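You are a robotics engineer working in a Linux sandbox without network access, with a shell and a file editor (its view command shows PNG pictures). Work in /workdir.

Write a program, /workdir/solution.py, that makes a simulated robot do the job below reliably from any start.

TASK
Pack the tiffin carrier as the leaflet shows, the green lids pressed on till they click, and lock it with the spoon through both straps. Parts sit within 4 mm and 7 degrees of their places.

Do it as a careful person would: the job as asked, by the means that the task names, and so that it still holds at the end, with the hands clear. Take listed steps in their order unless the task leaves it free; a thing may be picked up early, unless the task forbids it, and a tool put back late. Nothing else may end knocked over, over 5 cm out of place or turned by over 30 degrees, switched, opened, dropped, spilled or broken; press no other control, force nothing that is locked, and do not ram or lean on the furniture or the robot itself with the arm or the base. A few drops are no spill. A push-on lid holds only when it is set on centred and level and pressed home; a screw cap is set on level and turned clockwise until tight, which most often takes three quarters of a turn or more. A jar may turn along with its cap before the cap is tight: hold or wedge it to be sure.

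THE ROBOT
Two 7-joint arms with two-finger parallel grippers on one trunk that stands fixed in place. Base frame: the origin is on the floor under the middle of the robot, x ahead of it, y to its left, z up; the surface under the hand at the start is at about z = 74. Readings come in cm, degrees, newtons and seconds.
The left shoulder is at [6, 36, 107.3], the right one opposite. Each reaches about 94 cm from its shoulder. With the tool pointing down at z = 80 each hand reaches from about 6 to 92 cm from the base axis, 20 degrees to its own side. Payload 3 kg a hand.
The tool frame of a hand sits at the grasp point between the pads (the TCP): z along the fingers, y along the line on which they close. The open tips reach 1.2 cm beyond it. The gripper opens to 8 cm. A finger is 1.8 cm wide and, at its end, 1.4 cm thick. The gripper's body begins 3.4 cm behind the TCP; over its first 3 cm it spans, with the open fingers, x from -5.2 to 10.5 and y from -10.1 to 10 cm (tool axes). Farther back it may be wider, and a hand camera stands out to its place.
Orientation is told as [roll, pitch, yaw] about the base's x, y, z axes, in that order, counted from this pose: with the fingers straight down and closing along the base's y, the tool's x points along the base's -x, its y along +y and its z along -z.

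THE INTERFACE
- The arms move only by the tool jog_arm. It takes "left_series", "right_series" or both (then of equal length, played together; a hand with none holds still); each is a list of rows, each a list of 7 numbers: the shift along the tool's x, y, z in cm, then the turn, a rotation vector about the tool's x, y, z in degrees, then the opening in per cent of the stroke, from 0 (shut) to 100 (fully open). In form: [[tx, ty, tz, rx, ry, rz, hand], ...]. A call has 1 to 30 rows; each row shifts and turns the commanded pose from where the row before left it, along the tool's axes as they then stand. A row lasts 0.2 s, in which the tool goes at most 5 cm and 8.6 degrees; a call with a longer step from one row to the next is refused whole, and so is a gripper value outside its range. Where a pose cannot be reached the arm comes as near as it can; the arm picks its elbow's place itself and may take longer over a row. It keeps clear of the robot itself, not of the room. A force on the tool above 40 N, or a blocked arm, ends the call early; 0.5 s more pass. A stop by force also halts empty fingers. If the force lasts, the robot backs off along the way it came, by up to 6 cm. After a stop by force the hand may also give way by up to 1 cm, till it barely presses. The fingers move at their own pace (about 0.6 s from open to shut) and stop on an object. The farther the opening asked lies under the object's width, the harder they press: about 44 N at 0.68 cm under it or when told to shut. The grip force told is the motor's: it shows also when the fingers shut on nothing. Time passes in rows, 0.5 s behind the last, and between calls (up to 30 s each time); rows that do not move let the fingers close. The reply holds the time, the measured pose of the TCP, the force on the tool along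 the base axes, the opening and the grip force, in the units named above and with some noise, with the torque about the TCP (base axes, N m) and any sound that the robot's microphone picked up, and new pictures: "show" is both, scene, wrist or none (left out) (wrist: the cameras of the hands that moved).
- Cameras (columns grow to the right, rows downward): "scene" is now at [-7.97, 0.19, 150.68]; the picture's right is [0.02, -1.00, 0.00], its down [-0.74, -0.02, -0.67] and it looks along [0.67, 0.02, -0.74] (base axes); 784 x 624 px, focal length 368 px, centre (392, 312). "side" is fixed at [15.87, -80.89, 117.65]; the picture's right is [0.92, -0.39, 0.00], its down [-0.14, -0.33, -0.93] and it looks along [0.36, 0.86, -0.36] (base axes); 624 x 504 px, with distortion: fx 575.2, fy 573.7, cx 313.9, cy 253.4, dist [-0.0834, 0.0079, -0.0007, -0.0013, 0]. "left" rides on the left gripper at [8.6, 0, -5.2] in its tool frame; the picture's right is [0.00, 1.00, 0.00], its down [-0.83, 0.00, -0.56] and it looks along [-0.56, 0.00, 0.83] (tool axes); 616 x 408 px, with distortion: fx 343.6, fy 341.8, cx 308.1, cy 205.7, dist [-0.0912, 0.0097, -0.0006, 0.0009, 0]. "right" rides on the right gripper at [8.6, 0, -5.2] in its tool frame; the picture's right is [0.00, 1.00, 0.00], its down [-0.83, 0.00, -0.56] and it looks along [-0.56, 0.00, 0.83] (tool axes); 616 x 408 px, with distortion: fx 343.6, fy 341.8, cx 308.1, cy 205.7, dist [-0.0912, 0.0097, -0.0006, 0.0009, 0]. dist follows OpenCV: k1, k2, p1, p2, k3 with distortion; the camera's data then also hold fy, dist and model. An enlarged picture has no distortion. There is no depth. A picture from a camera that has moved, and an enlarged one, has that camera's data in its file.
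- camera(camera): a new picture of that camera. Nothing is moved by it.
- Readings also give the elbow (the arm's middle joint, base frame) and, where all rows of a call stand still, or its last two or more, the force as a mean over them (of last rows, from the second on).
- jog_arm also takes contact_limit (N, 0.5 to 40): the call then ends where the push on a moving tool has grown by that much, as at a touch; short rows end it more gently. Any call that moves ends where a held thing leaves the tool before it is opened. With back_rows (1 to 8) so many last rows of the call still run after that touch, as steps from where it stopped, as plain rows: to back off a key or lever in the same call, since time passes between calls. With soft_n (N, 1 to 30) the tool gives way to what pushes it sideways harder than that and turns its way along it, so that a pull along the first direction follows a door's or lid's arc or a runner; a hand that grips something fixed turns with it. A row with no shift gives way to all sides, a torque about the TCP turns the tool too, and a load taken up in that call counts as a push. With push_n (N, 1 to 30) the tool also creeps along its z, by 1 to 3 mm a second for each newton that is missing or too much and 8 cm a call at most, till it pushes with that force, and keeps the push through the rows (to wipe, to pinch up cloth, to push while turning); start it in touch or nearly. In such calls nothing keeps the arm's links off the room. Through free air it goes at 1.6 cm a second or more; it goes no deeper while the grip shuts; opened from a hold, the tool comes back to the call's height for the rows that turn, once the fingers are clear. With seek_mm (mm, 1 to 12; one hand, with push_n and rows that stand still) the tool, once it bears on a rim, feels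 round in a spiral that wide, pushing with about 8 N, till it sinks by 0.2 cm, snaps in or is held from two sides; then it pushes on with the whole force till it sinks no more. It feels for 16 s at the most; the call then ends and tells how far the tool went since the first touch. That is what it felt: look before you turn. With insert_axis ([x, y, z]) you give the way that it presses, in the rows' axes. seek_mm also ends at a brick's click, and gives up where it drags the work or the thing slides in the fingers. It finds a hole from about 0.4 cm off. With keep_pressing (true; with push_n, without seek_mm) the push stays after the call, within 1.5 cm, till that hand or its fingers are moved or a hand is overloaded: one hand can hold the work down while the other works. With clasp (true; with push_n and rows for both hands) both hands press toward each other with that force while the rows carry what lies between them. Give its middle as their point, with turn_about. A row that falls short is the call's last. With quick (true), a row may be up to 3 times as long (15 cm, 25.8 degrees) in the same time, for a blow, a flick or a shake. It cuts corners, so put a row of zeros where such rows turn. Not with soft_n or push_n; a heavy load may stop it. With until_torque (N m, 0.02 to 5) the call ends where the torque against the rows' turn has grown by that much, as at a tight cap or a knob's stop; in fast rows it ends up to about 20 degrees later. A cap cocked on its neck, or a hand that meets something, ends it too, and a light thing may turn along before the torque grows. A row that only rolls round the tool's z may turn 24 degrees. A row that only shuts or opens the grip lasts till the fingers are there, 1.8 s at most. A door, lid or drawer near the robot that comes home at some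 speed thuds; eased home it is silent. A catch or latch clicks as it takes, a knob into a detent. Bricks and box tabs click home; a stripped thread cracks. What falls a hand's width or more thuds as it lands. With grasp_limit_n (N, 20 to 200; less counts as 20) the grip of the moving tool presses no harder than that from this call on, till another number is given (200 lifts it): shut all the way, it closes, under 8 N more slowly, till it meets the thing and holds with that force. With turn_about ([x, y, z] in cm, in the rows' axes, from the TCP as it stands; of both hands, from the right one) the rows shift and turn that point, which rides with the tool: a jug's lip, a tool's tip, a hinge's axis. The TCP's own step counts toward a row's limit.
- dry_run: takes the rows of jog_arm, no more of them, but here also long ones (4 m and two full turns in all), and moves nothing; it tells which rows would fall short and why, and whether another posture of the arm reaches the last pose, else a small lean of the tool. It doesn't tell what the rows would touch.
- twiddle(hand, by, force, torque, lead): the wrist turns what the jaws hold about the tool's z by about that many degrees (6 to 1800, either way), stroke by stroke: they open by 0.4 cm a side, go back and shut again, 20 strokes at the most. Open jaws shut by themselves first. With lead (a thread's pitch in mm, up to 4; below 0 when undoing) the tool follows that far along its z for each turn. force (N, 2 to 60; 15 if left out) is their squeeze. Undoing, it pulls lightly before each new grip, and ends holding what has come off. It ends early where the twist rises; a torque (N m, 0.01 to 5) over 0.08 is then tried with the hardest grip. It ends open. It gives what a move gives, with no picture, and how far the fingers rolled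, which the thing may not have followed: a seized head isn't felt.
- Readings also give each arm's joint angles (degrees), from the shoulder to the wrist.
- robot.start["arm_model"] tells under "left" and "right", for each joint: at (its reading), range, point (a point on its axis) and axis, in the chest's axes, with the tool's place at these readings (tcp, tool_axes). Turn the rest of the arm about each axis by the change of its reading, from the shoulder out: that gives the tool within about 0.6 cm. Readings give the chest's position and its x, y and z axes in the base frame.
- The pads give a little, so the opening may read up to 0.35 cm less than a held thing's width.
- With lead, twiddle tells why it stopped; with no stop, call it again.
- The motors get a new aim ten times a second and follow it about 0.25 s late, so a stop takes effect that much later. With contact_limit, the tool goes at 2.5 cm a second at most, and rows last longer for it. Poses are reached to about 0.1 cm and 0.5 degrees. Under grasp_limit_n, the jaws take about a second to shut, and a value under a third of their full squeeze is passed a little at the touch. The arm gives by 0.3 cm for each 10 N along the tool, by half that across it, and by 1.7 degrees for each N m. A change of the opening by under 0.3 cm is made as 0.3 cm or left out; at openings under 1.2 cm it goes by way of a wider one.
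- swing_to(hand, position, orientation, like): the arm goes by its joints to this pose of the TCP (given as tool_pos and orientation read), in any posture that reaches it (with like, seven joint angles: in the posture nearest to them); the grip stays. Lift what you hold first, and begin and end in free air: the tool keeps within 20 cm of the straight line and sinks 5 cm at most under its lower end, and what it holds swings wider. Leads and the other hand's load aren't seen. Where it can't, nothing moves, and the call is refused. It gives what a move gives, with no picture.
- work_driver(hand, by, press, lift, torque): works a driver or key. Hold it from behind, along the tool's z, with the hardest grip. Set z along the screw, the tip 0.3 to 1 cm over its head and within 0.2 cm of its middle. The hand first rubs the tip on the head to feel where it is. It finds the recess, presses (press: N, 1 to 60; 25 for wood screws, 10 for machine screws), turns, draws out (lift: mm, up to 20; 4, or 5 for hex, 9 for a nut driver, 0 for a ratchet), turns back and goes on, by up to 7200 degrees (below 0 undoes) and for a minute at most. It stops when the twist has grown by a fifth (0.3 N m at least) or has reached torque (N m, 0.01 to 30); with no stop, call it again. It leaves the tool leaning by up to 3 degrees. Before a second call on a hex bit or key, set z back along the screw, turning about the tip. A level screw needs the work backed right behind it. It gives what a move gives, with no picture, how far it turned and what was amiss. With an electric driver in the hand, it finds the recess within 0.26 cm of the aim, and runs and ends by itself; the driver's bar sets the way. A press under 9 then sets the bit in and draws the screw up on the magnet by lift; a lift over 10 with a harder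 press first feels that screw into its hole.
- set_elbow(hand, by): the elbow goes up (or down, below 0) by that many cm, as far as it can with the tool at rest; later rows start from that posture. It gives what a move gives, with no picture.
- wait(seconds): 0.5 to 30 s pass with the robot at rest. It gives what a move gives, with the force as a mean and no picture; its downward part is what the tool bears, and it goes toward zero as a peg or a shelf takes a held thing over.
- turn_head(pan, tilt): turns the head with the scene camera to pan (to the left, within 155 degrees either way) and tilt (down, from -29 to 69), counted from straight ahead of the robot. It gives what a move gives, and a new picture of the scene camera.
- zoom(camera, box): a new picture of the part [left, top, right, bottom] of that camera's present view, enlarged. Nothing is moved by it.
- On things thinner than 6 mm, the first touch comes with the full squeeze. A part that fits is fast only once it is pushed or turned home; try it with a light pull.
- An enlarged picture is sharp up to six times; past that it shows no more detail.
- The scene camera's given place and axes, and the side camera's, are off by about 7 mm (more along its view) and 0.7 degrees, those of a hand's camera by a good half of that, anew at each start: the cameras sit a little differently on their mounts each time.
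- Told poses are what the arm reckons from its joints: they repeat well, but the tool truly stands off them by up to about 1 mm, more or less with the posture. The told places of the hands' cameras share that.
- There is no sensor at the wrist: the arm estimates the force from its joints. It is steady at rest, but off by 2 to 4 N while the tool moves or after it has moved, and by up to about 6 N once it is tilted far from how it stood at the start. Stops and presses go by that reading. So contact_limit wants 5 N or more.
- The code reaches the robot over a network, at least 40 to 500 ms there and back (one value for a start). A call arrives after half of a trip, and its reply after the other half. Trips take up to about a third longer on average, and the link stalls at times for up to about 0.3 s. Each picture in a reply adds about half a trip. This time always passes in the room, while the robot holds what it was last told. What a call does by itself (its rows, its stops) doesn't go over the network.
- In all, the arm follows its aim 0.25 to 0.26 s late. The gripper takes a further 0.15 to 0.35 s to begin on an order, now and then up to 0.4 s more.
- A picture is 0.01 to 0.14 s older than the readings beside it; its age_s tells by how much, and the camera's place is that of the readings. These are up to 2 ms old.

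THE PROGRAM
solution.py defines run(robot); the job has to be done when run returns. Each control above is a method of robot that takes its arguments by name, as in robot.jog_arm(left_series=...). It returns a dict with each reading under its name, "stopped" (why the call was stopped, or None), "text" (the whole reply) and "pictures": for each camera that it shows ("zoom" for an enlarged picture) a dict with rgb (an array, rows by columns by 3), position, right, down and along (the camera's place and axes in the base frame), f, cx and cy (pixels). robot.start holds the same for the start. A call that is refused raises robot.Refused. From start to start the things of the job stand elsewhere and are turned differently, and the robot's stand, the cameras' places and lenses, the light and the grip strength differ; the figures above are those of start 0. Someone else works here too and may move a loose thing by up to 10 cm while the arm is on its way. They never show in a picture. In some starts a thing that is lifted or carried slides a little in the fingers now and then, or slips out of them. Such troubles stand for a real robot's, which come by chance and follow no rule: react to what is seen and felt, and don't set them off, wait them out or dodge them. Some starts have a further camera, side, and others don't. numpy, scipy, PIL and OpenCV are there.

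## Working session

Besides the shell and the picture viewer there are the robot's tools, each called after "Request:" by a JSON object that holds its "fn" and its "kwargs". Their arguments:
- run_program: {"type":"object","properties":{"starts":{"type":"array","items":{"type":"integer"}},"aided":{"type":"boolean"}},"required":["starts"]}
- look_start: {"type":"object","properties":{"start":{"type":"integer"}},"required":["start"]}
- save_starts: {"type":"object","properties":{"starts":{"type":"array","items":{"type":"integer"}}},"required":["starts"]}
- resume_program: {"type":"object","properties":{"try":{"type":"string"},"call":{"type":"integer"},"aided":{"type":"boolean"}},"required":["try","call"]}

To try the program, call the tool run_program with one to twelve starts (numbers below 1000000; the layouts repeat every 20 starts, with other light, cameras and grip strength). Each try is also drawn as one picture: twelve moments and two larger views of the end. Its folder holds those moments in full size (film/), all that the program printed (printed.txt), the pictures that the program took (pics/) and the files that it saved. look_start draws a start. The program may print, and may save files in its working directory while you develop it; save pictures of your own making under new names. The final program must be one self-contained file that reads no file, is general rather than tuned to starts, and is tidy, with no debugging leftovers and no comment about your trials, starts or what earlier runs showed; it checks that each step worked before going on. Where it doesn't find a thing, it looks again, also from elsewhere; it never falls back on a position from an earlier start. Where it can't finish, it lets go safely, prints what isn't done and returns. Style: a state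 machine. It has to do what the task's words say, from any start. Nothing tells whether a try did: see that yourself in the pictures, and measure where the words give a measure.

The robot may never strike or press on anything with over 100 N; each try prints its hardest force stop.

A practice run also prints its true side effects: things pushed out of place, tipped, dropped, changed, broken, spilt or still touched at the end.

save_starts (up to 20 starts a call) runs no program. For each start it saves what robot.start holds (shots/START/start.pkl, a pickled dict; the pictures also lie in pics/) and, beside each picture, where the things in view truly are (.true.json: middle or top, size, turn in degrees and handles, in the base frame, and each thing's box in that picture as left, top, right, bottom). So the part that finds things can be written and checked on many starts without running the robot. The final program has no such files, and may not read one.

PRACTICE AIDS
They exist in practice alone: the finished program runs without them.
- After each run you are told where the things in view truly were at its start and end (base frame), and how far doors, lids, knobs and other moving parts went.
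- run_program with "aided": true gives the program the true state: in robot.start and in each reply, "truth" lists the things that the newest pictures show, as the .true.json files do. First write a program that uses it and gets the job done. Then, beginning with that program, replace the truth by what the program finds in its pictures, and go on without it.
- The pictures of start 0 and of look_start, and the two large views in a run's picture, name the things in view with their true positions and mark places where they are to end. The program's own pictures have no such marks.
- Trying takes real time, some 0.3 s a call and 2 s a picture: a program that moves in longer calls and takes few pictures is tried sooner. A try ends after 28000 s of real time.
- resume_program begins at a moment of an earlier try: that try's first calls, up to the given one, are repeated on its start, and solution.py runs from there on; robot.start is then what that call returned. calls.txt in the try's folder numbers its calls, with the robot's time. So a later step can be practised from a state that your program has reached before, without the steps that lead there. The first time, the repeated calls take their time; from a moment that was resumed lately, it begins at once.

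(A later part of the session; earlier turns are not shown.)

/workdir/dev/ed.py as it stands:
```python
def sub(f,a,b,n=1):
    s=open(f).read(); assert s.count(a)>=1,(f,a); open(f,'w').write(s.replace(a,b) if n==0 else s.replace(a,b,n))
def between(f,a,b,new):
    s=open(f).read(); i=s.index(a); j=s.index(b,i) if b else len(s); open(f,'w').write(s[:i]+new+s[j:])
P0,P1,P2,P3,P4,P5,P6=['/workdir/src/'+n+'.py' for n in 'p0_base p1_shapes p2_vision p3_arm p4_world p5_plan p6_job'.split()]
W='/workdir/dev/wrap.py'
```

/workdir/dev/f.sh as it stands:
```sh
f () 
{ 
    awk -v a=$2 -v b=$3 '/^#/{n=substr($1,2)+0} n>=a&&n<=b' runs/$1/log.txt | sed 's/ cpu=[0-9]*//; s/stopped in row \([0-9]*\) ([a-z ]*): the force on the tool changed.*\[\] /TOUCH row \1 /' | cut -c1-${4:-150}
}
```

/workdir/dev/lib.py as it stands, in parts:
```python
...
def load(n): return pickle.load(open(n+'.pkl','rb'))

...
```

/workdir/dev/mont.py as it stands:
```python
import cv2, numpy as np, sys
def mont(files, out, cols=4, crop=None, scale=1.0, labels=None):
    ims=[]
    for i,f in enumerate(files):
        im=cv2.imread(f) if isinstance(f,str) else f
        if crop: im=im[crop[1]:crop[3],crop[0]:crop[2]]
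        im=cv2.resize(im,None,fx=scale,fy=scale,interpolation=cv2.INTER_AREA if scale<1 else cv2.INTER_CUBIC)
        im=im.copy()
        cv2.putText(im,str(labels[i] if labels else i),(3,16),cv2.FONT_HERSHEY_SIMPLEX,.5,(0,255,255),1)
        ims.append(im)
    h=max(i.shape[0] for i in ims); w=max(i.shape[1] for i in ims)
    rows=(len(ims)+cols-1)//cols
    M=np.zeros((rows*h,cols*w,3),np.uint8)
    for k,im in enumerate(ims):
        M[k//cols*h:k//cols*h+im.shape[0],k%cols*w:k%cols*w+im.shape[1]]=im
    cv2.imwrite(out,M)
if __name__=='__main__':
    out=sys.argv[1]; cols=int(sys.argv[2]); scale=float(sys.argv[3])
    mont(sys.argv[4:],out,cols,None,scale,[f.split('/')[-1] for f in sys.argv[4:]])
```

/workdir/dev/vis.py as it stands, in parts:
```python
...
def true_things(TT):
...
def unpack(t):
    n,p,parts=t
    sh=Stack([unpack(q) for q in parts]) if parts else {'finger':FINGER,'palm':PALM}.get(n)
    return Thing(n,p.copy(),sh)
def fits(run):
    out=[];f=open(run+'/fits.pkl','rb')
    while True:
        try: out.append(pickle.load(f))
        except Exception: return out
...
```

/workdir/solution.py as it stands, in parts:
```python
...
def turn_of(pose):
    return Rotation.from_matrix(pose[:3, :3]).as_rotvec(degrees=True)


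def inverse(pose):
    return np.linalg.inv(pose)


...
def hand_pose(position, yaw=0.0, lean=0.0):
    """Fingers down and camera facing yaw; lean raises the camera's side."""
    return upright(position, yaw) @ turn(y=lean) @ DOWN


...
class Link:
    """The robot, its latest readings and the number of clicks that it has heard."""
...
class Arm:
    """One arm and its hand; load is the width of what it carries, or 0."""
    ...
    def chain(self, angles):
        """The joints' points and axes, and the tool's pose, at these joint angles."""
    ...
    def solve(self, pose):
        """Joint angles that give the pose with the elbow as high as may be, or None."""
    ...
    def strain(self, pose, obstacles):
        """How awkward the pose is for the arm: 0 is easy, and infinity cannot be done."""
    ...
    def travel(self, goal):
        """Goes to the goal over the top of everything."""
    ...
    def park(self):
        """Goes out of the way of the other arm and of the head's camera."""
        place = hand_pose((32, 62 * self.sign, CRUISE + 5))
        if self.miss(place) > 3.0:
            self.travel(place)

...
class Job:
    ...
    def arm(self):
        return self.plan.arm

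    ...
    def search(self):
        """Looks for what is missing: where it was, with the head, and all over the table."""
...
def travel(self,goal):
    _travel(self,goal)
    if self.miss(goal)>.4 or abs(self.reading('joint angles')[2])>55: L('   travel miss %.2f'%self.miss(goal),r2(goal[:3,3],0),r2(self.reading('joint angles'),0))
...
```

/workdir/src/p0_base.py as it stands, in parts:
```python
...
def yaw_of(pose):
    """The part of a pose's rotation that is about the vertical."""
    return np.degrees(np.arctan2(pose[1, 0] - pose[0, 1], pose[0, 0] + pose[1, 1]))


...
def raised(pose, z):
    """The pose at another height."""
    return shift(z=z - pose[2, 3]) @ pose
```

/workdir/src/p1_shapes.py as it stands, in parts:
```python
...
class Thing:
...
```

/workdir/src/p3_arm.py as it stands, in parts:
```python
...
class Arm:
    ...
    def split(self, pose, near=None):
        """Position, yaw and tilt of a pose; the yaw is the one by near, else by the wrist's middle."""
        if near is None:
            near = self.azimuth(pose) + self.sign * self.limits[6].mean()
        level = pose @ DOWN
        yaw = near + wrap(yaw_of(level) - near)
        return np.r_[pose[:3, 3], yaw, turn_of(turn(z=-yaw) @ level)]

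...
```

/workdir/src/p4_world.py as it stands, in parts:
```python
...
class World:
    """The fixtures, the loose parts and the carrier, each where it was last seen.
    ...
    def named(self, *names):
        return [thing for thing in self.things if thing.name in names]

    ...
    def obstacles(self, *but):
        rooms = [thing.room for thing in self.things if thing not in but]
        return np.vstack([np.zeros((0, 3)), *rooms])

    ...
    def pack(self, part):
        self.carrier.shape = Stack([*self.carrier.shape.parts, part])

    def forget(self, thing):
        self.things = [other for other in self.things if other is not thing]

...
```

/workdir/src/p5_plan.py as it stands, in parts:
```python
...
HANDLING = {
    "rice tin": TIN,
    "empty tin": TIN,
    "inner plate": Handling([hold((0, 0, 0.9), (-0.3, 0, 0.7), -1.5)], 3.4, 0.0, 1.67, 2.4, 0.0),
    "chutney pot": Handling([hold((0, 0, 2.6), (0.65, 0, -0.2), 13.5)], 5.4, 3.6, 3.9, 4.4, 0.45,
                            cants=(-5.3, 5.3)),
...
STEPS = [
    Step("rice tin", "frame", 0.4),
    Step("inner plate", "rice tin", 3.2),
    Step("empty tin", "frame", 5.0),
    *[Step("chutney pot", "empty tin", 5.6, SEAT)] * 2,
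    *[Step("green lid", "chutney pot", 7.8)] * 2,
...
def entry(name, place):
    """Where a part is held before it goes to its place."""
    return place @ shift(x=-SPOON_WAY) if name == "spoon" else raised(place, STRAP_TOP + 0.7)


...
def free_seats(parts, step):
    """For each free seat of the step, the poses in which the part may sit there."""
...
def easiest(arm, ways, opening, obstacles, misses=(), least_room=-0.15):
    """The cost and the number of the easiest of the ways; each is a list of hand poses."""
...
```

View /workdir/runs/026_start43/film.png

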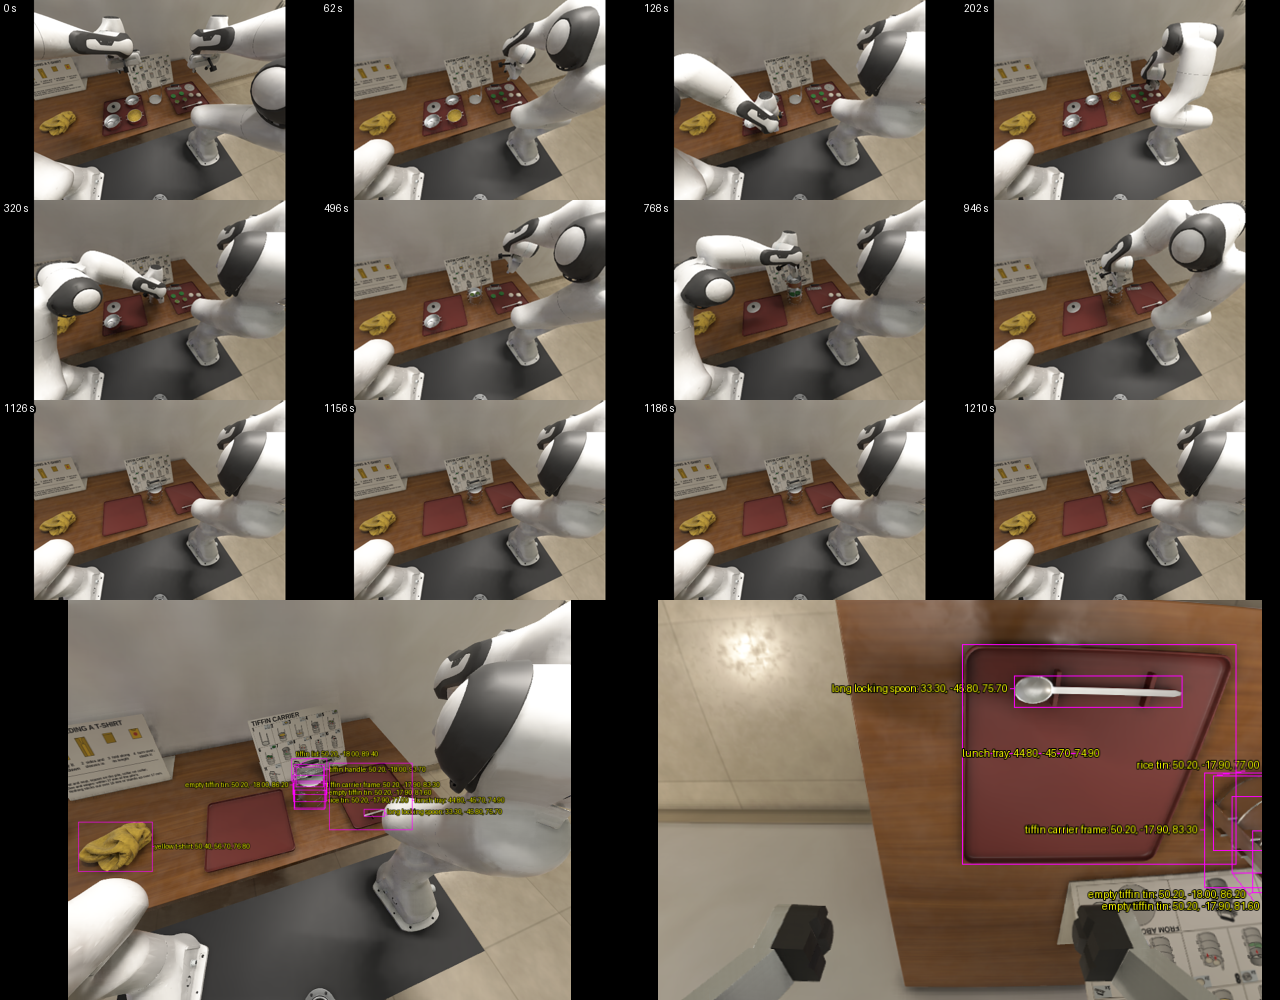

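```bash
cd /workdir && for r in runs/02[0-6]_start*; do grep -m2 "find.* spoon" $r/log.txt 2>/dev/null | tail -1 | sed "s|^|$(basename $r)|" | cut -c1-130; done; cp solution.py /tmp/sol_keep.py
cat src/p*.py > solution.py; cat >> solution.py <<'E'

def run(robot):
    link=Link(robot); import pickle
    s0=pickle.load(open('/workdir/shots/6/start.pkl','rb')) if False else None
    print(robot.start['right_tool_pos'],robot.start['right_orientation'],robot.start['right_joint angles'])
    r=robot.dry_run(right_series=[[0,0,1.25,0,0,0,50]]*7); print(r['text'][:1200])
    r=robot.jog_arm(right_series=[[0,0,1.25,0,0,0,50]]*4+[[0,0,0,0,0,0,50]]*2); print(r['text'][:1500])
E
```

```text
020_start1   find p14S spoon [38.4,-38.3] err[0.1,0.02,-0.0] yaw-0.1 [0.81,0.79,0.62,0.54]
020_start3   find p14S spoon [0.13,0.12,0.12,0.12]
020_start4   find p14S spoon [48.7,-32.8] err[0.29,0.09,-0.0] yaw0.0 [0.81,0.81,0.32,0.16]
020_start5   find p14S spoon [38.5,-48.6] err[0.2,-0.23,-0.0] yaw0.1 [0.82,0.24,0.21,0.21]
020_start6   find p14S spoon [33.3,-43.4] err[0.02,-0.08,-0.0] yaw-0.2 [0.81,0.41,0.24,0.15]
020_start7   find p14S spoon [46.9,-36.3] err[-0.0,0.07,0.0] yaw-0.6 [0.81,0.8,0.67,0.57]
020_start8   find p14S spoon [48.5,-43.4] err[0.18,-0.0,0.0] yaw-0.1 [0.83,0.83,0.21,0.21]
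020_start9   find p14S spoon [43.3,-38.4] err[0.01,-0.09,0.0] yaw-0.1 [0.84,0.84,0.62,0.62]
023_start10   find p14S spoon [33.2,-38.4] err[-0.03,-0.02,-0.0] yaw-0.3 [0.83,0.57,0.56,0.23]
023_start11   find p14S spoon [43.4,-38.4] err[0.08,-0.01,-0.0] yaw-0.2 [0.83,0.83,0.46,0.26]
023_start12   find p14S spoon [43.4,-43.4] err[0.1,-0.09,-0.0] yaw-0.0 [0.82,0.82,0.57,0.55]
023_start4   find p14S spoon [48.7,-32.8] err[0.27,0.07,-0.0] yaw0.0 [0.81,0.81,0.56,0.51]
023_start5   find p14S spoon [38.5,-48.6] err[0.19,-0.22,-0.0] yaw0.0 [0.82,0.82,0.55,0.23]
023_start7   find p14S spoon [46.9,-36.3] err[-0.01,0.07,0.0] yaw-0.6 [0.8,0.66,0.57,0.56]
023_start8   find p14S spoon [48.5,-43.3] err[0.18,0.04,0.0] yaw-0.0 [0.83,0.83,0.17,0.14]
023_start9   find p14S spoon [43.3,-38.4] err[0.03,-0.1,0.0] yaw-0.1 [0.84,0.84,0.62,0.62]
024_start13   find p14S spoon [38.4,-43.3] err[0.1,0.03,-0.0] yaw-0.1 [0.81,0.48,0.47,0.18]
024_start14   find p14S spoon [48.4,-48.5] err[0.15,-0.13,-0.0] yaw-0.1 [0.81,0.81,0.57,0.53]
024_start15   find p14S spoon [43.3,-38.4] err[0.02,-0.03,-0.0] yaw-0.1 [0.78,0.23,0.19,0.18]
024_start16   find p14S spoon [33.4,-33.4] err[0.1,-0.09,-0.0] yaw-0.0 [0.84,0.83,0.53,0.11]
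024_start17   find p14S spoon [38.5,-43.4] err[0.18,-0.06,-0.0] yaw-0.1 [0.82,0.36,0.21,0.19]
024_start18   find p14S spoon [48.5,-43.3] err[0.22,0.01,-0.0] yaw-0.0 [0.79,0.46,0.3,0.29]
024_start19   find p14S spoon [48.5,-37.5] err[0.2,-0.09,0.0] yaw-0.3 [0.82,0.82,0.36,0.19]
024_start24   find p14S spoon [48.7,-32.7] err[0.23,0.1,-0.0] yaw-0.1 [0.82,0.82,0.52,0.51]
024_start29   find p14S spoon [43.3,-38.3] err[0.05,0.04,-0.0] yaw-0.2 [0.82,0.81,0.63,0.61]
024_start30   find p14S spoon [33.4,-38.3] err[0.08,0.06,-0.0] yaw-0.1 [0.81,0.81,0.57,0.54]
026_start40   find p14S spoon [43.3,-33.3]  [0.83,0.82,0.58,0.54]
026_start41   find p14S spoon [38.4,-38.4]  [0.83,0.62,0.62,0.27]
026_start42   find p14S spoon [42.3,-38.6]  [0.81,0.54,0.19,0.12]
026_start43   find p14S spoon [64.6,-33.8]  [0.56,0.54,0.52,0.5]
026_start44   find p14S spoon [48.6,-33.0]  [0.81,0.8,0.48,0.46]
026_start45   find p14S spoon [38.4,-48.5]  [0.82,0.81,0.56,0.24]
026_start46   find p14S spoon [33.3,-43.3]  [0.81,0.62,0.21,0.2]
026_start47   find p14S spoon [47.0,-36.3]  [0.83,0.82,0.57,0.56]
026_start48   find p14S spoon [48.3,-43.5]  [0.8,0.52,0.24,0.21]
026_start49   find p14S spoon [43.4,-38.3]  [0.82,0.62,0.61,0.61]
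026_start50   find p14S spoon [33.5,-38.4]  [0.84,0.84,0.53,0.52]
026_start51   find p14S spoon [43.3,-38.3]  [0.81,0.51,0.24,0.21]
```

Request:
{"fn": "resume_program", "kwargs": {"try": "026_start46", "call": 524}}

```text
start 46: the program ran to its end; ended at 984 s after 2 calls; force stops 1, the hardest at 40 N; side effects: none; picture: runs/027_start46/film.png
truly, at the start (base frame, cm): tiffin carrier frame middle [53.8, -10.6, 83.3], turned 19.0 degrees; rice tin middle [37.4, 10.2, 77.0], turned -93.0 degrees; small inner plate middle [54.0, -44.5, 75.2], turned -90.0 degrees; empty tiffin tin middle [38.3, 26.5, 77.0], turned -93.0 degrees; empty tiffin tin middle [53.0, 9.3, 77.0], turned -93.0 degrees; tiffin lid middle [53.8, 25.7, 75.6], turned -93.0 degrees; tiffin handle middle [55.8, -28.9, 77.3], turned -90.0 degrees; long locking spoon middle [33.3, -35.8, 75.7], turned -90.0 degrees; chutney pot middle [40.3, -24.7, 75.7], turned -90.0 degrees; small white idli middle [41.8, -39.7, 75.5], turned -90.0 degrees; chutney pot middle [40.3, -32.2, 75.7], turned -90.0 degrees; small white idli middle [41.8, -47.2, 75.5], turned -90.0 degrees; green pot lid middle [48.1, -24.7, 74.9], turned -90.0 degrees; green pot lid middle [48.1, -32.2, 74.9], turned -90.0 degrees; lunch tray middle [44.8, -35.7, 74.9], turned -90.0 degrees; tin tray middle [45.6, 17.9, 74.7], turned -93.0 degrees
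truly, at the end (base frame, cm): tiffin carrier frame middle [53.8, -10.5, 83.3], turned 20.0 degrees; rice tin middle [53.8, -10.5, 77.0], turned -159.0 degrees; small inner plate middle [53.8, -10.5, 78.0], turned -128.0 degrees; empty tiffin tin middle [53.6, -10.5, 86.2], turned 20.0 degrees; empty tiffin tin middle [53.7, -10.4, 81.6], turned -160.0 degrees; tiffin lid middle [53.7, -10.5, 89.4], turned 61.0 degrees; tiffin handle middle [53.8, -10.4, 93.7], turned -159.0 degrees; long locking spoon middle [33.3, -35.8, 75.7], turned -90.0 degrees; chutney pot middle [56.1, -9.4, 80.9], turned 5.0 degrees; small white idli middle [56.1, -9.7, 85.3], turned 64.0 degrees; chutney pot middle [51.2, -11.3, 80.9], turned -40.0 degrees; small white idli middle [51.3, -11.4, 85.3], turned 21.0 degrees; green pot lid middle [56.1, -9.4, 82.2], turned 5.0 degrees; green pot lid middle [51.2, -11.3, 82.2], turned 51.0 degrees; lunch tray middle [44.8, -35.7, 74.9], turned -90.0 degrees; yellow t-shirt middle [50.4, 66.7, 76.8], its own corners (two of the hem, then the upper outer ends) [[48.1, 61.6, 74.1], [42.6, 71.8, 74.2], [42.2, 71.1, 74.2], [55.1, 64.3, 74.1]], the middle of its top edge [56.2, 71.5, 74.5], 19% lying open
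[33.2, -43.25, 84.43] [0.1, -0.1, 89.9] [34.8, -21.6, -66.8, 173.3, -53.0, 25.0, -70.1]
right hand would fall short: row 3, 4, 5, 6, 7 (row 3: the arm would meet the robot's body; short by 1.1 cm and 0.0 degrees; another posture of the arm reaches the last pose)
time: 984.1
left_tool_pos: [32.01, 62.02, 108.02]
left_orientation: [0.1, 0.2, 0.0]
left_wrist_force: [0.9, -0.9, -0.1]
left_ft_torque: [0.01, -0.08, -0.08]
left_width: 8.0
left_gripper_force: 0.0
left_joint angles: [-46.2, -32.6, 1.1, 149.0, 0.5, 63.7, -45.4]
left_elbow: [-0.9, 28.6, 138.42]
right_tool_pos: [33.17, -43.3, 81.77]
right_orientation: [0.1, -0.1, 89.9]
right_wrist_force: [-0.4, -1.0, 0.0]
right_ft_torque: [0.09, -0.06, 0.21]
right_width: 3.91
right_gripper_force: 0.1
right_joint angles: [44.7, -7.9, -73.1, 173.9, -41.5, 11.4, -77.2]
right_elbow: [10.11, -43.01, 138.89]
right hand out of reach, approached as far as the arm can: row 3 (row 3: the arm would meet the robot's body; short by 1.1 cm and 0.0 degrees)
right joints allow a turn about the tool's z of: [190.0, 0.0]
chest position: [0.01, 0.01, 107.29]
chest axes: [[1.0, 0.0001, 0.0], [-0.0001, 1.0, 0.0], [0.0, 0.0, 1.0]]
head pan, tilt: [-7.7, 51.6]
stops so far: 1, the hardest at 40 N
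```

```bash
cd /workdir && cat src/p*.py > solution.py; cat >> solution.py <<'E'

import re
def run(robot):
    link=Link(robot); arm=Arm(link,'right'); Arm(link,'left').park()
    out=open('probe.txt','w')
    for az in (-15,35):
      for yaw,lean in ((90,0),(90,-18),(0,0),(0,-18),(0,15),(-90,0),(-90,17),(180,17)):
        def P(r,z): return hand_pose((6+r*np.cos(np.radians(az)),-36+r*np.sin(np.radians(az)),z),yaw+az*(yaw in(0,180)),lean)
        arm.travel(P(46,103))
        res=[]
        for z in (76,84,91,103):
            poses=[P(46,z)]+[P(r,z) for r in range(45,17,-1)]
            moves=[inverse(a)@b for a,b in zip([arm.pose,*poses],poses)]
            rows=[[*map(float,np.r_[m[:3,3],turn_of(m)]),100] for m in moves]
            t=robot.dry_run(right_series=rows)['text']
            m=re.search(r'\(row (\d+): ([^;]*);',t)
            r=47-int(m.group(1)) if m else 17
            a=arm.solve(P(r+1,z)); 
            mine=next((q for q in range(46,17,-1) if arm.strain(P(q,z),np.zeros((0,3)))==np.inf),17)
            info=''
            if a is not None:
                pts=arm.chain(a)[0]; info='q %s wrist r %.1f d %.1f strain %.1f'%(a.round().tolist(),np.linalg.norm(pts[5,:2]-pts[0,:2]),np.linalg.norm(pts[5]-pts[0]),arm.strain(P(r+1,z),np.zeros((0,3))))
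            print(az,yaw,lean,z,'fails at',r,m and m.group(2)[-14:],'mine',mine,info,file=out)
    out.close()
E
```

```text
(no output)
```

Request:
{"fn": "run_program", "kwargs": {"starts": [6]}}

```text
start 6: the program ran to its end; ended at 67 s after 81 calls; force stops 0; side effects: none; picture: runs/028_start6/film.png
truly, at the start (base frame, cm): tiffin carrier frame middle [53.8, -10.6, 83.3], turned 19.0 degrees; rice tin middle [37.4, 10.2, 77.0], turned -93.0 degrees; small inner plate middle [54.0, -44.5, 75.2], turned -90.0 degrees; empty tiffin tin middle [38.3, 26.5, 77.0], turned -93.0 degrees; empty tiffin tin middle [53.0, 9.3, 77.0], turned -93.0 degrees; tiffin lid middle [53.8, 25.7, 75.6], turned -93.0 degrees; tiffin handle middle [55.8, -28.9, 77.3], turned -90.0 degrees; long locking spoon middle [33.3, -35.8, 75.7], turned -90.0 degrees; chutney pot middle [40.3, -24.7, 75.7], turned -90.0 degrees; small white idli middle [41.8, -39.7, 75.5], turned -90.0 degrees; chutney pot middle [40.3, -32.2, 75.7], turned -90.0 degrees; small white idli middle [41.8, -47.2, 75.5], turned -90.0 degrees; green pot lid middle [48.1, -24.7, 74.9], turned -90.0 degrees; green pot lid middle [48.1, -32.2, 74.9], turned -90.0 degrees; lunch tray middle [44.8, -35.7, 74.9], turned -90.0 degrees; tin tray middle [45.6, 17.9, 74.7], turned -93.0 degrees
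truly, at the end (base frame, cm): tiffin carrier frame middle [53.8, -10.6, 83.3], turned 19.0 degrees; rice tin middle [37.4, 10.2, 77.0], turned -93.0 degrees; small inner plate middle [54.0, -44.5, 75.2], turned -90.0 degrees; empty tiffin tin middle [38.3, 26.5, 77.0], turned -93.0 degrees; empty tiffin tin middle [53.0, 9.3, 77.0], turned -93.0 degrees; tiffin lid middle [53.8, 25.7, 75.6], turned -93.0 degrees; tiffin handle middle [55.8, -28.9, 77.3], turned -90.0 degrees; long locking spoon middle [33.3, -35.8, 75.7], turned -90.0 degrees; chutney pot middle [40.3, -24.7, 75.7], turned -90.0 degrees; small white idli middle [41.8, -39.7, 75.5], turned -90.0 degrees; chutney pot middle [40.3, -32.2, 75.7], turned -90.0 degrees; small white idli middle [41.8, -47.2, 75.5], turned -90.0 degrees; green pot lid middle [48.1, -24.7, 74.9], turned -90.0 degrees; green pot lid middle [48.1, -32.2, 74.9], turned -90.0 degrees; yellow t-shirt middle [50.4, 66.7, 76.8], its own corners (two of the hem, then the upper outer ends) [[48.1, 61.6, 74.1], [42.6, 71.8, 74.2], [42.2, 71.1, 74.2], [55.1, 64.3, 74.1]], the middle of its top edge [56.2, 71.5, 74.5], 19% lying open; lunch tray middle [44.8, -35.7, 74.9], turned -90.0 degrees
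```

```bash
cd /workdir && cat runs/028_start6/printed.txt | head; cat runs/028_start6/probe.txt | sed 's/\.0,/,/g; s/\.0\]/]/'
```

```text
-15 90 0 76 fails at 20  the shoulder) mine 17 q [13, 17, -7, 165, 123, 2, -206] wrist r 24.3 d 26.5 strain 1.6
-15 90 0 84 fails at 25  the shoulder) mine 28 
-15 90 0 91 fails at 25  the shoulder) mine 31 
-15 90 0 103 fails at 18  the shoulder) mine 20 
-15 90 -18 76 fails at 18 e robot's body mine 19 
-15 90 -18 84 fails at 23  the shoulder) mine 25 
-15 90 -18 91 fails at 22  the shoulder) mine 23 
-15 90 -18 103 fails at 17 None mine 17 q [-73, -83, 34, 171, 40, 107, -157] wrist r 14.4 d 23.0 strain 1.7
-15 0 0 76 fails at 20  the shoulder) mine 17 q [4, 17, -0, 163, 129, 0, -109] wrist r 25.3 d 27.5 strain 0.6
-15 0 0 84 fails at 25  the shoulder) mine 28 
-15 0 0 91 fails at 24  the shoulder) mine 31 
-15 0 0 103 fails at 19 e robot's body mine 20 
-15 0 -18 76 fails at 22 e robot's body mine 35 
-15 0 -18 84 fails at 19  the shoulder) mine 36 
-15 0 -18 91 fails at 32 e robot's body mine 32 q [-66, -49, 72, 171, 84, 39, -53] wrist r 22.9 d 23.0 strain 1.8
-15 0 -18 103 fails at 26  the shoulder) mine 29 
-15 0 15 76 fails at 17 None mine 18 
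-15 0 15 84 fails at 20  the shoulder) mine 25 
-15 0 15 91 fails at 18  the shoulder) mine 25 
-15 0 15 103 fails at 17 None mine 17 q [-15, -63, -0, 170, -0, 87, -0] wrist r 14.9 d 23.3 strain 0.9
-15 -90 0 76 fails at 20  the shoulder) mine 17 q [4, 17, -0, 163, 129, 0, -34] wrist r 25.3 d 27.5 strain 0.6
-15 -90 0 84 fails at 25  the shoulder) mine 28 
-15 -90 0 91 fails at 25  the shoulder) mine 31 
-15 -90 0 103 fails at 18  the shoulder) mine 21 
-15 -90 17 76 fails at 19 e robot's body mine 19 q [-8, 11, 0, 171, 90, 17, -9] wrist r 21.0 d 23.0 strain 0.9
-15 -90 17 84 fails at 23  the shoulder) mine 25 
-15 -90 17 91 fails at 22  the shoulder) mine 24 
-15 -90 17 103 fails at 17 None mine 17 q [-74, -85, 35, 171, 41, 108, 22] wrist r 14.4 d 23.0 strain 1.8
-15 180 17 76 fails at 19 e robot's body mine 33 
-15 180 17 84 fails at 27  the shoulder) mine 36 
-15 180 17 91 fails at 32 e robot's body mine 36 
-15 180 17 103 fails at 26  the shoulder) mine 32 
35 90 0 76 fails at 18 e robot's body mine 17 q [52, 17, -0, 163, 143, 0, -182] wrist r 25.3 d 27.4 strain 0.7
35 90 0 84 fails at 25  the shoulder) mine 28 
35 90 0 91 fails at 24  the shoulder) mine 26 
35 90 0 103 fails at 19 e robot's body mine 20 
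35 90 -18 76 fails at 19 e robot's body mine 17 q [39, 10, 0, 171, 131, 19, -182] wrist r 21.5 d 23.2 strain 0.9
35 90 -18 84 fails at 27  the shoulder) mine 28 
35 90 -18 91 fails at 28  the shoulder) mine 30 
35 90 -18 103 fails at 22 e robot's body mine 24 
35 0 0 76 fails at 20  the shoulder) mine 17 q [54, 17, -0, 163, 129, 0, -110] wrist r 25.3 d 27.5 strain 0.6
35 0 0 84 fails at 25  the shoulder) mine 28 
35 0 0 91 fails at 25  the shoulder) mine 26 
35 0 0 103 fails at 19 e robot's body mine 20 
35 0 -18 76 fails at 22 e robot's body mine 35 
35 0 -18 84 fails at 20 e robot's body mine 33 
35 0 -18 91 fails at 31  the shoulder) mine 32 
35 0 -18 103 fails at 27  the shoulder) mine 29 
35 0 15 76 fails at 17 None mine 18 
35 0 15 84 fails at 20  the shoulder) mine 23 
35 0 15 91 fails at 18  the shoulder) mine 20 
35 0 15 103 fails at 17 None mine 17 q [35, -63, -0, 170, -0, 87, -0] wrist r 14.9 d 23.3 strain 0.9
35 -90 0 76 fails at 18 e robot's body mine 28 q [52, 17, -0, 163, 143, 0, -2] wrist r 25.3 d 27.4 strain 0.7
35 -90 0 84 fails at 25  the shoulder) mine 30 
35 -90 0 91 fails at 24  the shoulder) mine 45 
35 -90 0 103 fails at 19 e robot's body mine 23 
35 -90 17 76 fails at 20 e robot's body mine 17 q [40, 11, -0, 169, 130, 17, 0] wrist r 22.4 d 24.1 strain 0.8
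35 -90 17 84 fails at 27  the shoulder) mine 28 
35 -90 17 91 fails at 28  the shoulder) mine 29 
35 -90 17 103 fails at 22 e robot's body mine 23 
35 180 17 76 fails at 19 e robot's body mine 33 
35 180 17 84 fails at 19  the shoulder) mine 35 
35 180 17 91 fails at 32 e robot's body mine 36 
35 180 17 103 fails at 26  the shoulder) mine 31 
```

```bash
cd /workdir && ls shots/6 shots/6/pics; cat > dev/plans.py <<'E'
from vis import *
import types
def setup(n):
    s=pickle.load(open('/workdir/shots/%d/start.pkl'%n,'rb'))
    link=Link(types.SimpleNamespace(start=s)); arms=[Arm(link,k) for k in('left','right')]
    T={}
    for f in glob.glob('/workdir/shots/%d/**/*.true.json'%n,recursive=True):
        d=json.load(open(f)); d=d if isinstance(d,list) else d.get('things',d)
        for t in d: T[t['name'],tuple(np.round(t['centre']))]=t
    things=true_things(list(T.values()))
    w=World()
    for t in things:
        if t.name=='frame': w.carrier.pose=t.pose; w.things.append(w.carrier)
        elif t.name=='leaflet': w.things.append(t)
        else: w.things.append(t)
    return arms,w
def advance(w,k):
    for step in STEPS[:k]:
        pose=next(free_seats(w.carrier.shape.parts,step))[0]
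        w.pack(Thing(step.name,pose)); 
        if w.named(step.name): w.forget(w.named(step.name)[0])
if __name__=='__main__':
  for n in range(20):
    arms,w=setup(n); advance(w,12); step=STEPS[12]; sp=w.named('spoon')
    if not sp: print(n,'no spoon'); continue
    sp=sp[0]; c=w.carrier.pose
    line='%2d sp %s c %s %4d lf %s|'%(n,sp.pose[:2,3].round(),c[:2,3].round(),yaw_of(c),[t.pose[:2,3].round() for t in w.named('leaflet')][0])
    places=next(free_seats(w.carrier.shape.parts,step))+list(free_seats(w.carrier.shape.parts,step))[1]
    for arm in arms:
        for g in HANDLING['spoon'].holds:
            take=easiest(arm,[[sp.pose@g]],4.2,w.obstacles(sp))[0]
            mid=arm.strain(raised(sp.pose@g,86),w.obstacles(sp))
            put=easiest(arm,[[c@p@g,c@entry('spoon',p)@g] for p in places],4.2,w.obstacles())[0]
            line+=' %s %4.1f/%3.1f>%4.1f'%(arm.side[0],take,mid,put)
    print(line)
E
cd dev && python3 plans.py
```

```text
shots/6:
pics
start.pkl

shots/6/pics:
000_left.json
000_left.png
000_left.true.json
000_right.json
000_right.png
000_right.true.json
000_scene.json
000_scene.png
000_scene.true.json
000_side.json
000_side.png
000_side.true.jsonTraceback (most recent call last):
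  File "/workdir/dev/plans.py", line 27, in <module>
    line='%2d sp %s c %s %4d lf %s|'%(n,sp.pose[:2,3].round(),c[:2,3].round(),yaw_of(c),[t.pose[:2,3].round() for t in w.named('leaflet')][0])
                                                                                        ~~~~~~~~~~~~~~~~~~~~~~~~~~~~~~~~~~~~~~~~~~~~~~~~~~^^^
IndexError: list index out of range
```

```bash
cd /workdir && cat > /tmp/e.py <<'E'
from ed import *
F='/workdir/dev/plans.py'
sub(F,"    return arms,w\n","""    for run in sorted(glob.glob('/workdir/runs/02[0-6]_start*'),reverse=True):
        if int(run.split('start')[1])%20==n and os.path.exists(run+'/fits.pkl'):
            recs=[r for r in fits(run) if r['tag']=='loc']
            if not recs: continue
            seen=[unpack(o) for o in [recs[0]['thing'],*recs[0]['others']]]
            for name in {t.name for t in seen}:
                if len(w.named(name))<sum(t.name==name for t in seen):
                    w.things=[t for t in w.things if t.name!=name]+[t for t in seen if t.name==name]
                    if name=='carrier': w.carrier=w.named(name)[0]
            break
    return arms,w
""")
sub(F,"[t.pose[:2,3].round() for t in w.named('leaflet')][0]","[t.pose[:2,3].round().tolist() for t in w.named('leaflet')]")
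E
PYTHONPATH=dev python3 /tmp/e.py; cd dev && python3 plans.py
```

```text
 0 sp [ 43. -33.] c [62.  0.]  105 lf [[87.0, 7.0]]| l  inf/inf> 0.1 l  inf/inf> 0.4 l  5.3/1.5> 2.6 r  3.2/0.4> 0.1 r  3.2/0.5> 0.4 r  3.4/0.5> 2.6
 1 sp [ 38. -38.] c [55. -3.] -175 lf [[82.0, -6.0]]| l  inf/inf> 0.2 l  inf/inf> 0.4 l  inf/inf> 2.6 r  3.4/0.7> 0.7 r  3.5/0.8> 0.9 r  3.7/0.8> 2.9
 2 sp [ 42. -39.] c [55. -4.]   79 lf [[87.0, 0.0]]| l  inf/inf> 0.1 l  inf/inf> 0.4 l  inf/inf> 2.6 r  3.2/0.4> 0.2 r  3.3/0.5> 0.4 r  3.5/0.6> 2.6
 3 sp [ 33. -53.] c [ 50. -18.]   94 lf [[74.0, -21.0]]| l  inf/inf> 0.1 l  inf/inf> 0.4 l  inf/inf> 2.6 r  3.4/0.5> 0.1 r  3.5/0.7> 0.4 r  3.7/0.8> 2.6
 4 sp [ 48. -33.] c [68.  1.]  -91 lf [[92.0, 3.0]]| l  inf/inf> 0.1 l  inf/inf> 0.4 l  inf/inf> 2.6 r  3.0/0.0> 0.1 r  3.1/0.1> 0.4 r  3.0/0.1> 2.6
 5 sp [ 38. -48.] c [ 47. -15.]  135 lf [[78.0, -25.0]]| l  inf/inf> 0.9 l  inf/inf> 1.0 l  inf/inf> 2.9 r  3.2/0.4> 0.1 r  3.4/0.6> 0.4 r  3.6/0.7> 2.6
 6 sp [ 33. -43.] c [ 54. -11.]   19 lf [[77.0, -3.0]]| l  inf/inf> 0.7 l  inf/inf> 0.6 l  inf/inf> 2.6 r  3.6/0.9> inf r  3.7/1.6> inf r  4.1/1.9> 4.2
 7 sp [ 47. -36.] c [64. -4.]   -7 lf [[91.0, -1.0]]| l  inf/inf> 0.1 l  inf/inf> 0.4 l  inf/inf> 2.6 r  3.2/0.1> 0.1 r  3.2/0.2> 0.4 r  3.3/0.2> 2.6
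 8 sp [ 48. -43.] c [62. -6.]   21 lf [[90.0, -5.0]]| l  inf/inf> 0.4 l  inf/inf> 0.4 l  inf/inf> 2.6 r  3.0/0.0> 0.9 r  3.0/0.0> 1.1 r  3.0/0.1> 3.0
 9 sp [ 43. -38.] c [63. -2.]    2 lf [[87.0, -3.0]]| l  inf/inf> 0.1 l  inf/inf> 0.4 l  inf/inf> 2.6 r  3.1/0.3> 0.2 r  3.2/0.4> 0.4 r  3.4/0.5> 2.6
10 sp [ 33. -38.] c [50. -4.] -108 lf [[77.0, -5.0]]| l  inf/inf> 0.1 l  inf/inf> 0.4 l  inf/1.3> 2.6 r  3.7/1.6> 0.7 r  3.8/1.8> 1.0 r  4.1/inf> 3.1
11 sp [ 43. -38.] c [63. -3.] -162 lf [[87.0, -5.0]]| l  inf/inf> 0.3 l  inf/inf> 0.4 l  inf/inf> 2.6 r  3.1/0.3> 0.7 r  3.2/0.4> 0.9 r  3.4/0.5> 2.8
12 sp [ 43. -43.] c [ 55. -10.]   99 lf [[86.0, -5.0]]| l  inf/inf> 0.1 l  inf/inf> 0.4 l  inf/inf> 2.6 r  3.1/0.2> 0.1 r  3.2/0.4> 0.4 r  3.3/0.4> 2.6
13 sp [ 38. -43.] c [ 53. -12.]  -96 lf [[80.0, -6.0]]| l  inf/inf> 0.1 l  inf/inf> 0.4 l  inf/inf> 2.6 r  3.3/0.6> 0.1 r  3.4/0.7> 0.4 r  3.7/0.8> 2.6
14 sp [ 48. -48.] c [ 68. -15.]   71 lf [[91.0, -10.0]]| l  inf/inf> 0.4 l  inf/inf> 0.7 l  inf/inf> 2.9 r  3.0/0.0> 0.1 r  3.0/0.0> 0.4 r  3.0/0.0> 2.6
15 sp [ 43. -38.] c [57. -3.]  -62 lf [[87.0, -0.0]]| l  inf/inf> 0.5 l  inf/inf> 0.7 l  inf/inf> 2.7 r  3.1/0.3> 0.1 r  3.2/0.4> 0.4 r  3.4/0.5> 2.6
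16 sp [ 33. -33.] c [45. -1.]  -86 lf [[74.0, -3.0]]| l  inf/inf> 0.5 l  4.5/0.9> 0.8 l  3.8/0.7> 2.9 r  3.8/1.8> 0.2 r  3.8/inf> 0.6 r  4.1/inf> 2.7
17 sp [ 38. -43.] c [ 53. -12.]    4 lf [[80.0, -12.0]]| l  inf/inf> 0.3 l  inf/inf> 0.4 l  inf/inf> 2.6 r  3.3/0.6> inf r  3.4/0.7> 2.0 r  3.7/0.8> 3.5
18 sp [ 48. -43.] c [68. -8.]    8 lf [[92.0, -2.0]]| l  inf/inf> 0.1 l  inf/inf> 0.4 l  inf/inf> 2.6 r  3.0/0.0> 0.5 r  3.0/0.0> 0.7 r  3.0/0.1> 2.6
19 sp [ 48. -37.] c [62. -2.] -142 lf [[91.0, -5.0]]| l  inf/inf> 0.9 l  inf/inf> 0.8 l  inf/inf> 2.6 r  3.1/0.0> 0.9 r  3.1/0.1> 1.0 r  3.1/0.1> 2.9
```

```bash
cd /workdir && source dev/f.sh; f 026_start49 395 470 150 | grep -v "^   grip"; echo; f 026_start43 345 372 150
```

```text
#400 t=785 LOWER empty tin
   feel -0.01 miss 0.10 F [-0.9, -0.3, 1.1]
     #403 jog_arm TOUCH row 5 F [-1.3, -0.1, 0.8] [63.31, 3.77, 89.11]
     #404 jog_arm TOUCH row 4 F [-1.8, 0.2, 2.0] [63.26, 3.79, 89.09]
   feel 0.48 miss 0.48 F [-1.8, 0.2, 2.0]
#404 t=795 UNJAM empty tin
#405 t=799 ALIGN empty tin
   free ['p79l'] empty tin L0.64 d [0.02,-0.01,-0.48] [0.3,-0.4,1.3] 
   loc p79l carrier L0.54 q0.54 n627 d [0.04,0.04,0.01] 0.6  
   free ['p80l'] empty tin L0.65 d [0.03,0.02,-0.06] [0.0,-0.1,0.0] 
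   loc p80l carrier L0.54 q0.54 n639 d [0.0,0.01,-0.0] 0.0  
#416 t=813 LOWER empty tin
   feel -0.04 miss 0.05 F [-1.6, 0.1, -0.9]
   feel -0.00 miss 0.05 F [0.0, -1.1, -1.8]
#419 t=822 RELEASE empty tin
#422 t=828 INSPECT empty tin
   loc p81l carrier L0.50 q0.50 n574 d [-0.03,-0.06,0.02] -0.2  
   loc p82l carrier L0.44 q0.44 n558 d [-0.01,0.14,-0.01] 0.9  
   free ['p81l', 'p82l'] empty tin L0.57 d [0.02,-0.02,-0.05] [-0.3,-0.3,-0.8] 
#427 t=834 CHOOSE idli
   plan right take 0.0 put 7.9 [52.0,-42.1,74.4] yaw 90 place [2.54,-0.03,10.2] 180
#428 t=839 APPROACH idli
   loc p83r idli L0.79 q0.79 n45 d [-0.11,0.03,-0.0] -0.0  
   loc p83r spoon L0.89 q0.89 n212 d [0.0,0.06,0.0] -0.0  
   loc p84r idli L0.80 q0.80 n94 d [-0.01,-0.01,0.02] 0.0  
#434 t=849 GRASP idli
   feel -0.04 miss 0.05 F [1.0, -0.1, -1.4]
#448 t=870 LIFT idli
#449 t=872 CARRY idli
   free ['p85r'] idli L0.07 d [0.0,0.11,-1.24] [-0.0,-0.0,-0.0] 
#452 t=879 SET_ASIDE idli
     #455 jog_arm TOUCH row 11 F [-1.1, 0.1, -2.0] [51.83, -41.49, 77.74]
     #456 jog_arm TOUCH row 2 F [-0.1, 1.5, -0.4] [51.82, -41.48, 77.71]
   feel 1.62 miss 1.62 F [-0.1, 1.5, -0.4]
#458 t=896 CHOOSE idli
   plan right take 0.1 put 7.9 [51.8,-42.1,74.4] yaw 90 place [2.54,-0.03,10.2] 180
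#458 t=896 APPROACH idli
   loc p86r idli L0.79 q0.79 n45 d [0.86,0.55,-0.02] 0.0  
   loc p86r spoon L0.89 q0.89 n212 d [0.0,0.01,0.0] 0.0  
   loc p87r idli L0.79 q0.79 n94 d [0.03,-0.0,0.02] -0.0  
#463 t=902 GRASP idli
   feel -0.05 miss 0.06 F [0.1, 1.1, -1.1]

#345 t=728 ALIGN empty tin
   free ['p71l'] empty tin L0.67 d [0.0,0.02,-0.02] [0.0,0.1,0.0] 
   loc p71l carrier L0.45 q0.45 n638 d [-0.02,0.02,-0.01] -0.4  
#354 t=743 LOWER empty tin
   feel 0.07 miss 0.12 F [0.4, -1.9, -1.1]
     #357 jog_arm TOUCH row 7 F [2.2, -1.7, -1.2] [55.62, -17.76, 89.12]
     #358 jog_arm TOUCH row 4 F [2.2, -1.8, -1.5] [55.62, -17.75, 89.08]
   feel 0.52 miss 0.53 F [2.2, -1.8, -1.5]
#358 t=754 UNJAM empty tin
#359 t=759 ALIGN empty tin
   free ['p72l'] empty tin L0.66 d [0.08,-0.01,-0.51] [0.1,-0.6,3.2] 
   loc p72l carrier L0.46 q0.46 n620 d [0.04,0.01,0.0] 1.8  
   free ['p73l'] empty tin L0.66 d [0.01,-0.0,-0.01] [0.1,-0.1,-0.0] 
   loc p73l carrier L0.46 q0.46 n628 d [-0.02,0.02,0.0] 0.2  
#370 t=774 LOWER empty tin
   feel 0.00 miss 0.10 F [-1.1, -2.6, -0.8]
   feel -0.00 miss 0.07 F [0.6, -2.0, -1.6]
```

```bash
cd /workdir && for r in runs/02[346]_start*; do echo -n "$(basename $r) "; grep -B1 "LIFT idli" $r/log.txt | grep grip | awk '{printf "%.2f/%s/%s  ",$2,$3,$4}'; grep -c thud $r/log.txt; done; source dev/f.sh; f 026_start45 38 60 150
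```

```text
023_start10 4.38/4.3/4.5  4.28/4.3/1.5  4.38/4.09/19.6  4.38/4.3/4.3  4.28/4.3/1.3  4.33/4.34/1.2  4.33/4.38/1.9  4.33/4.34/1.8  4.33/4.34/1.5  4.33/4.34/1.7  4.28/4.3/2.3  0
023_start11 4.38/4.29/5.9  4.33/4.33/1.3  4.33/4.33/1.5  0
023_start12 4.38/4.28/4.6  4.38/4.39/1.0  0
023_start4 4.33/4.32/1.1  4.38/4.32/3.7  4.38/4.4/1.2  4.33/4.36/1.9  4.33/4.24/3.7  4.33/4.36/1.1  4.33/4.32/1.0  4.28/4.32/1.8  4.33/4.32/1.1  4.33/4.32/1.5  0
023_start5 4.38/4.4/1.3  4.33/4.35/1.5  0
023_start7 4.28/4.3/2.4  4.33/4.35/1.2  0
023_start8 4.18/4.21/2.4  4.33/4.32/2.0  4.33/4.32/1.8  4.33/4.32/1.0  4.33/4.32/1.0  4.28/4.28/2.6  4.33/4.36/1.7  4.28/4.28/2.7  4.38/4.32/1.5  4.33/4.36/1.1  4.33/4.32/1.6  4.33/4.32/1.4  4.33/4.32/1.5  0
023_start9 4.38/4.29/5.1  4.33/4.32/1.1  4.33/4.32/1.4  4.33/4.32/1.2  4.33/4.32/1.5  4.33/4.32/1.4  4.33/4.32/1.5  4.33/4.32/1.8  4.33/4.32/1.5  4.33/4.35/1.1  4.33/4.32/1.6  4.33/4.32/1.0  4.33/4.32/1.3  0
024_start13 4.38/4.29/4.9  4.33/4.33/1.1  0
024_start14 4.33/4.32/1.0  4.33/4.35/1.7  0
024_start15 4.33/4.33/1.6  4.38/4.25/5.1  0
024_start16 4.33/4.37/2.3  4.33/4.33/1.0  0
024_start17 4.33/4.35/2.2  4.33/4.35/2.3  0
024_start18 1
024_start19 4.38/4.32/3.8  4.33/4.36/1.2  0
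024_start24 4.33/4.32/1.3  4.33/4.36/1.1  0
024_start29 4.33/4.33/1.1  4.33/4.33/1.6  0
024_start30 4.43/4.42/1.0  4.33/4.32/1.3  0
026_start40 4.38/4.28/3.6  4.33/4.34/1.5  0
026_start41 4.38/4.26/4.9  4.33/4.22/5.1  0
026_start42 4.38/4.29/3.5  4.33/4.33/1.1  0
026_start43 4.33/4.35/1.6  4.28/4.19/5.8  0
026_start44 4.38/4.38/1.0  4.28/4.3/1.7  0
026_start45 4.38/4.41/1.9  4.33/4.33/1.8  0
026_start46 4.38/4.28/4.5  4.33/4.31/1.4  0
026_start47 4.33/4.33/1.8  4.23/4.25/2.5  0
026_start48 4.38/4.37/1.3  4.33/4.32/1.0  0
026_start49 4.33/4.35/1.9  4.33/4.35/2.0  4.43/4.45/1.2  0
026_start50 4.38/4.28/3.5  4.28/4.31/1.9  1
026_start51 4.43/4.32/5.2  4.33/4.35/1.9  0
#38 t=80 SURVEY rice tin
   find p13s leaflet [77.6,-24.6]  [0.64,0.64,0.64,0.35]
   find p13s lunch tray [50.0,-40.5]  [0.6,0.6,0.46,0.38]
   find p13s tin tray [49.7,12.3]  [0.58,0.58,0.58,0.34]
   find p14S rice tin [42.2,4.1]  [0.76,0.76,0.75,0.66]
   find p14S tiffin lid [59.5,22.6]  [0.89,0.86,0.06,0.05]
   find p14S chutney pot [45.3,-37.2]  [45.4,-29.7]  [0.72,0.7,0.7,0.68]
   find p14S green lid [54.8,-39.0]  [53.2,-29.7]  [0.75,0.73,0.71,0.71]
   find p14S empty tin [42.2,20.5]  [57.7,4.1]  [0.66,0.66,0.61,0.6]
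   find p14S carrier [46.9,-14.7]  [0.69,0.69,0.66,0.13]
   find p14S inner plate [59.0,-49.6]  [0.86,0.86,0.54,0.52]
   find p14S handle [0.39,0.38,0.38,0.16]
   find p14S spoon [38.4,-48.5]  [0.82,0.81,0.56,0.24]
   find p14S idli [46.9,-52.3]  [46.9,-44.8]  [0.76,0.75,0.74,0.65]
#44 t=86 CHOOSE rice tin
#44 t=86 SEARCH rice tin
   find p18S handle [0.39,0.38,0.38,0.16]
   find p21r handle [60.9,-33.9]  [0.65,0.65,0.38,0.2]
#51 t=110 CHOOSE rice tin
   plan left take 0.0 put 0.0 [42.2,4.1,74.4] yaw -90 place [0.0,0.0,0.4] 180
#53 t=115 APPROACH rice tin
   loc p22l rice tin L0.87 q0.87 n270 d [0.15,-0.07,0.01] -0.3  
   loc p22l carrier L0.69 q0.69 n357 d [-0.02,-0.3,-0.01] -0.5  
   loc p23l rice tin L0.84 q0.84 n496 d [-0.03,-0.04,0.01] -0.0  
#59 t=125 GRASP rice tin
   feel -0.01 miss 0.03 F [-1.2, -0.7, 3.1]
   grip 0.0 0.35 36.9 F [-0.9, 0.0, 3.0]
```

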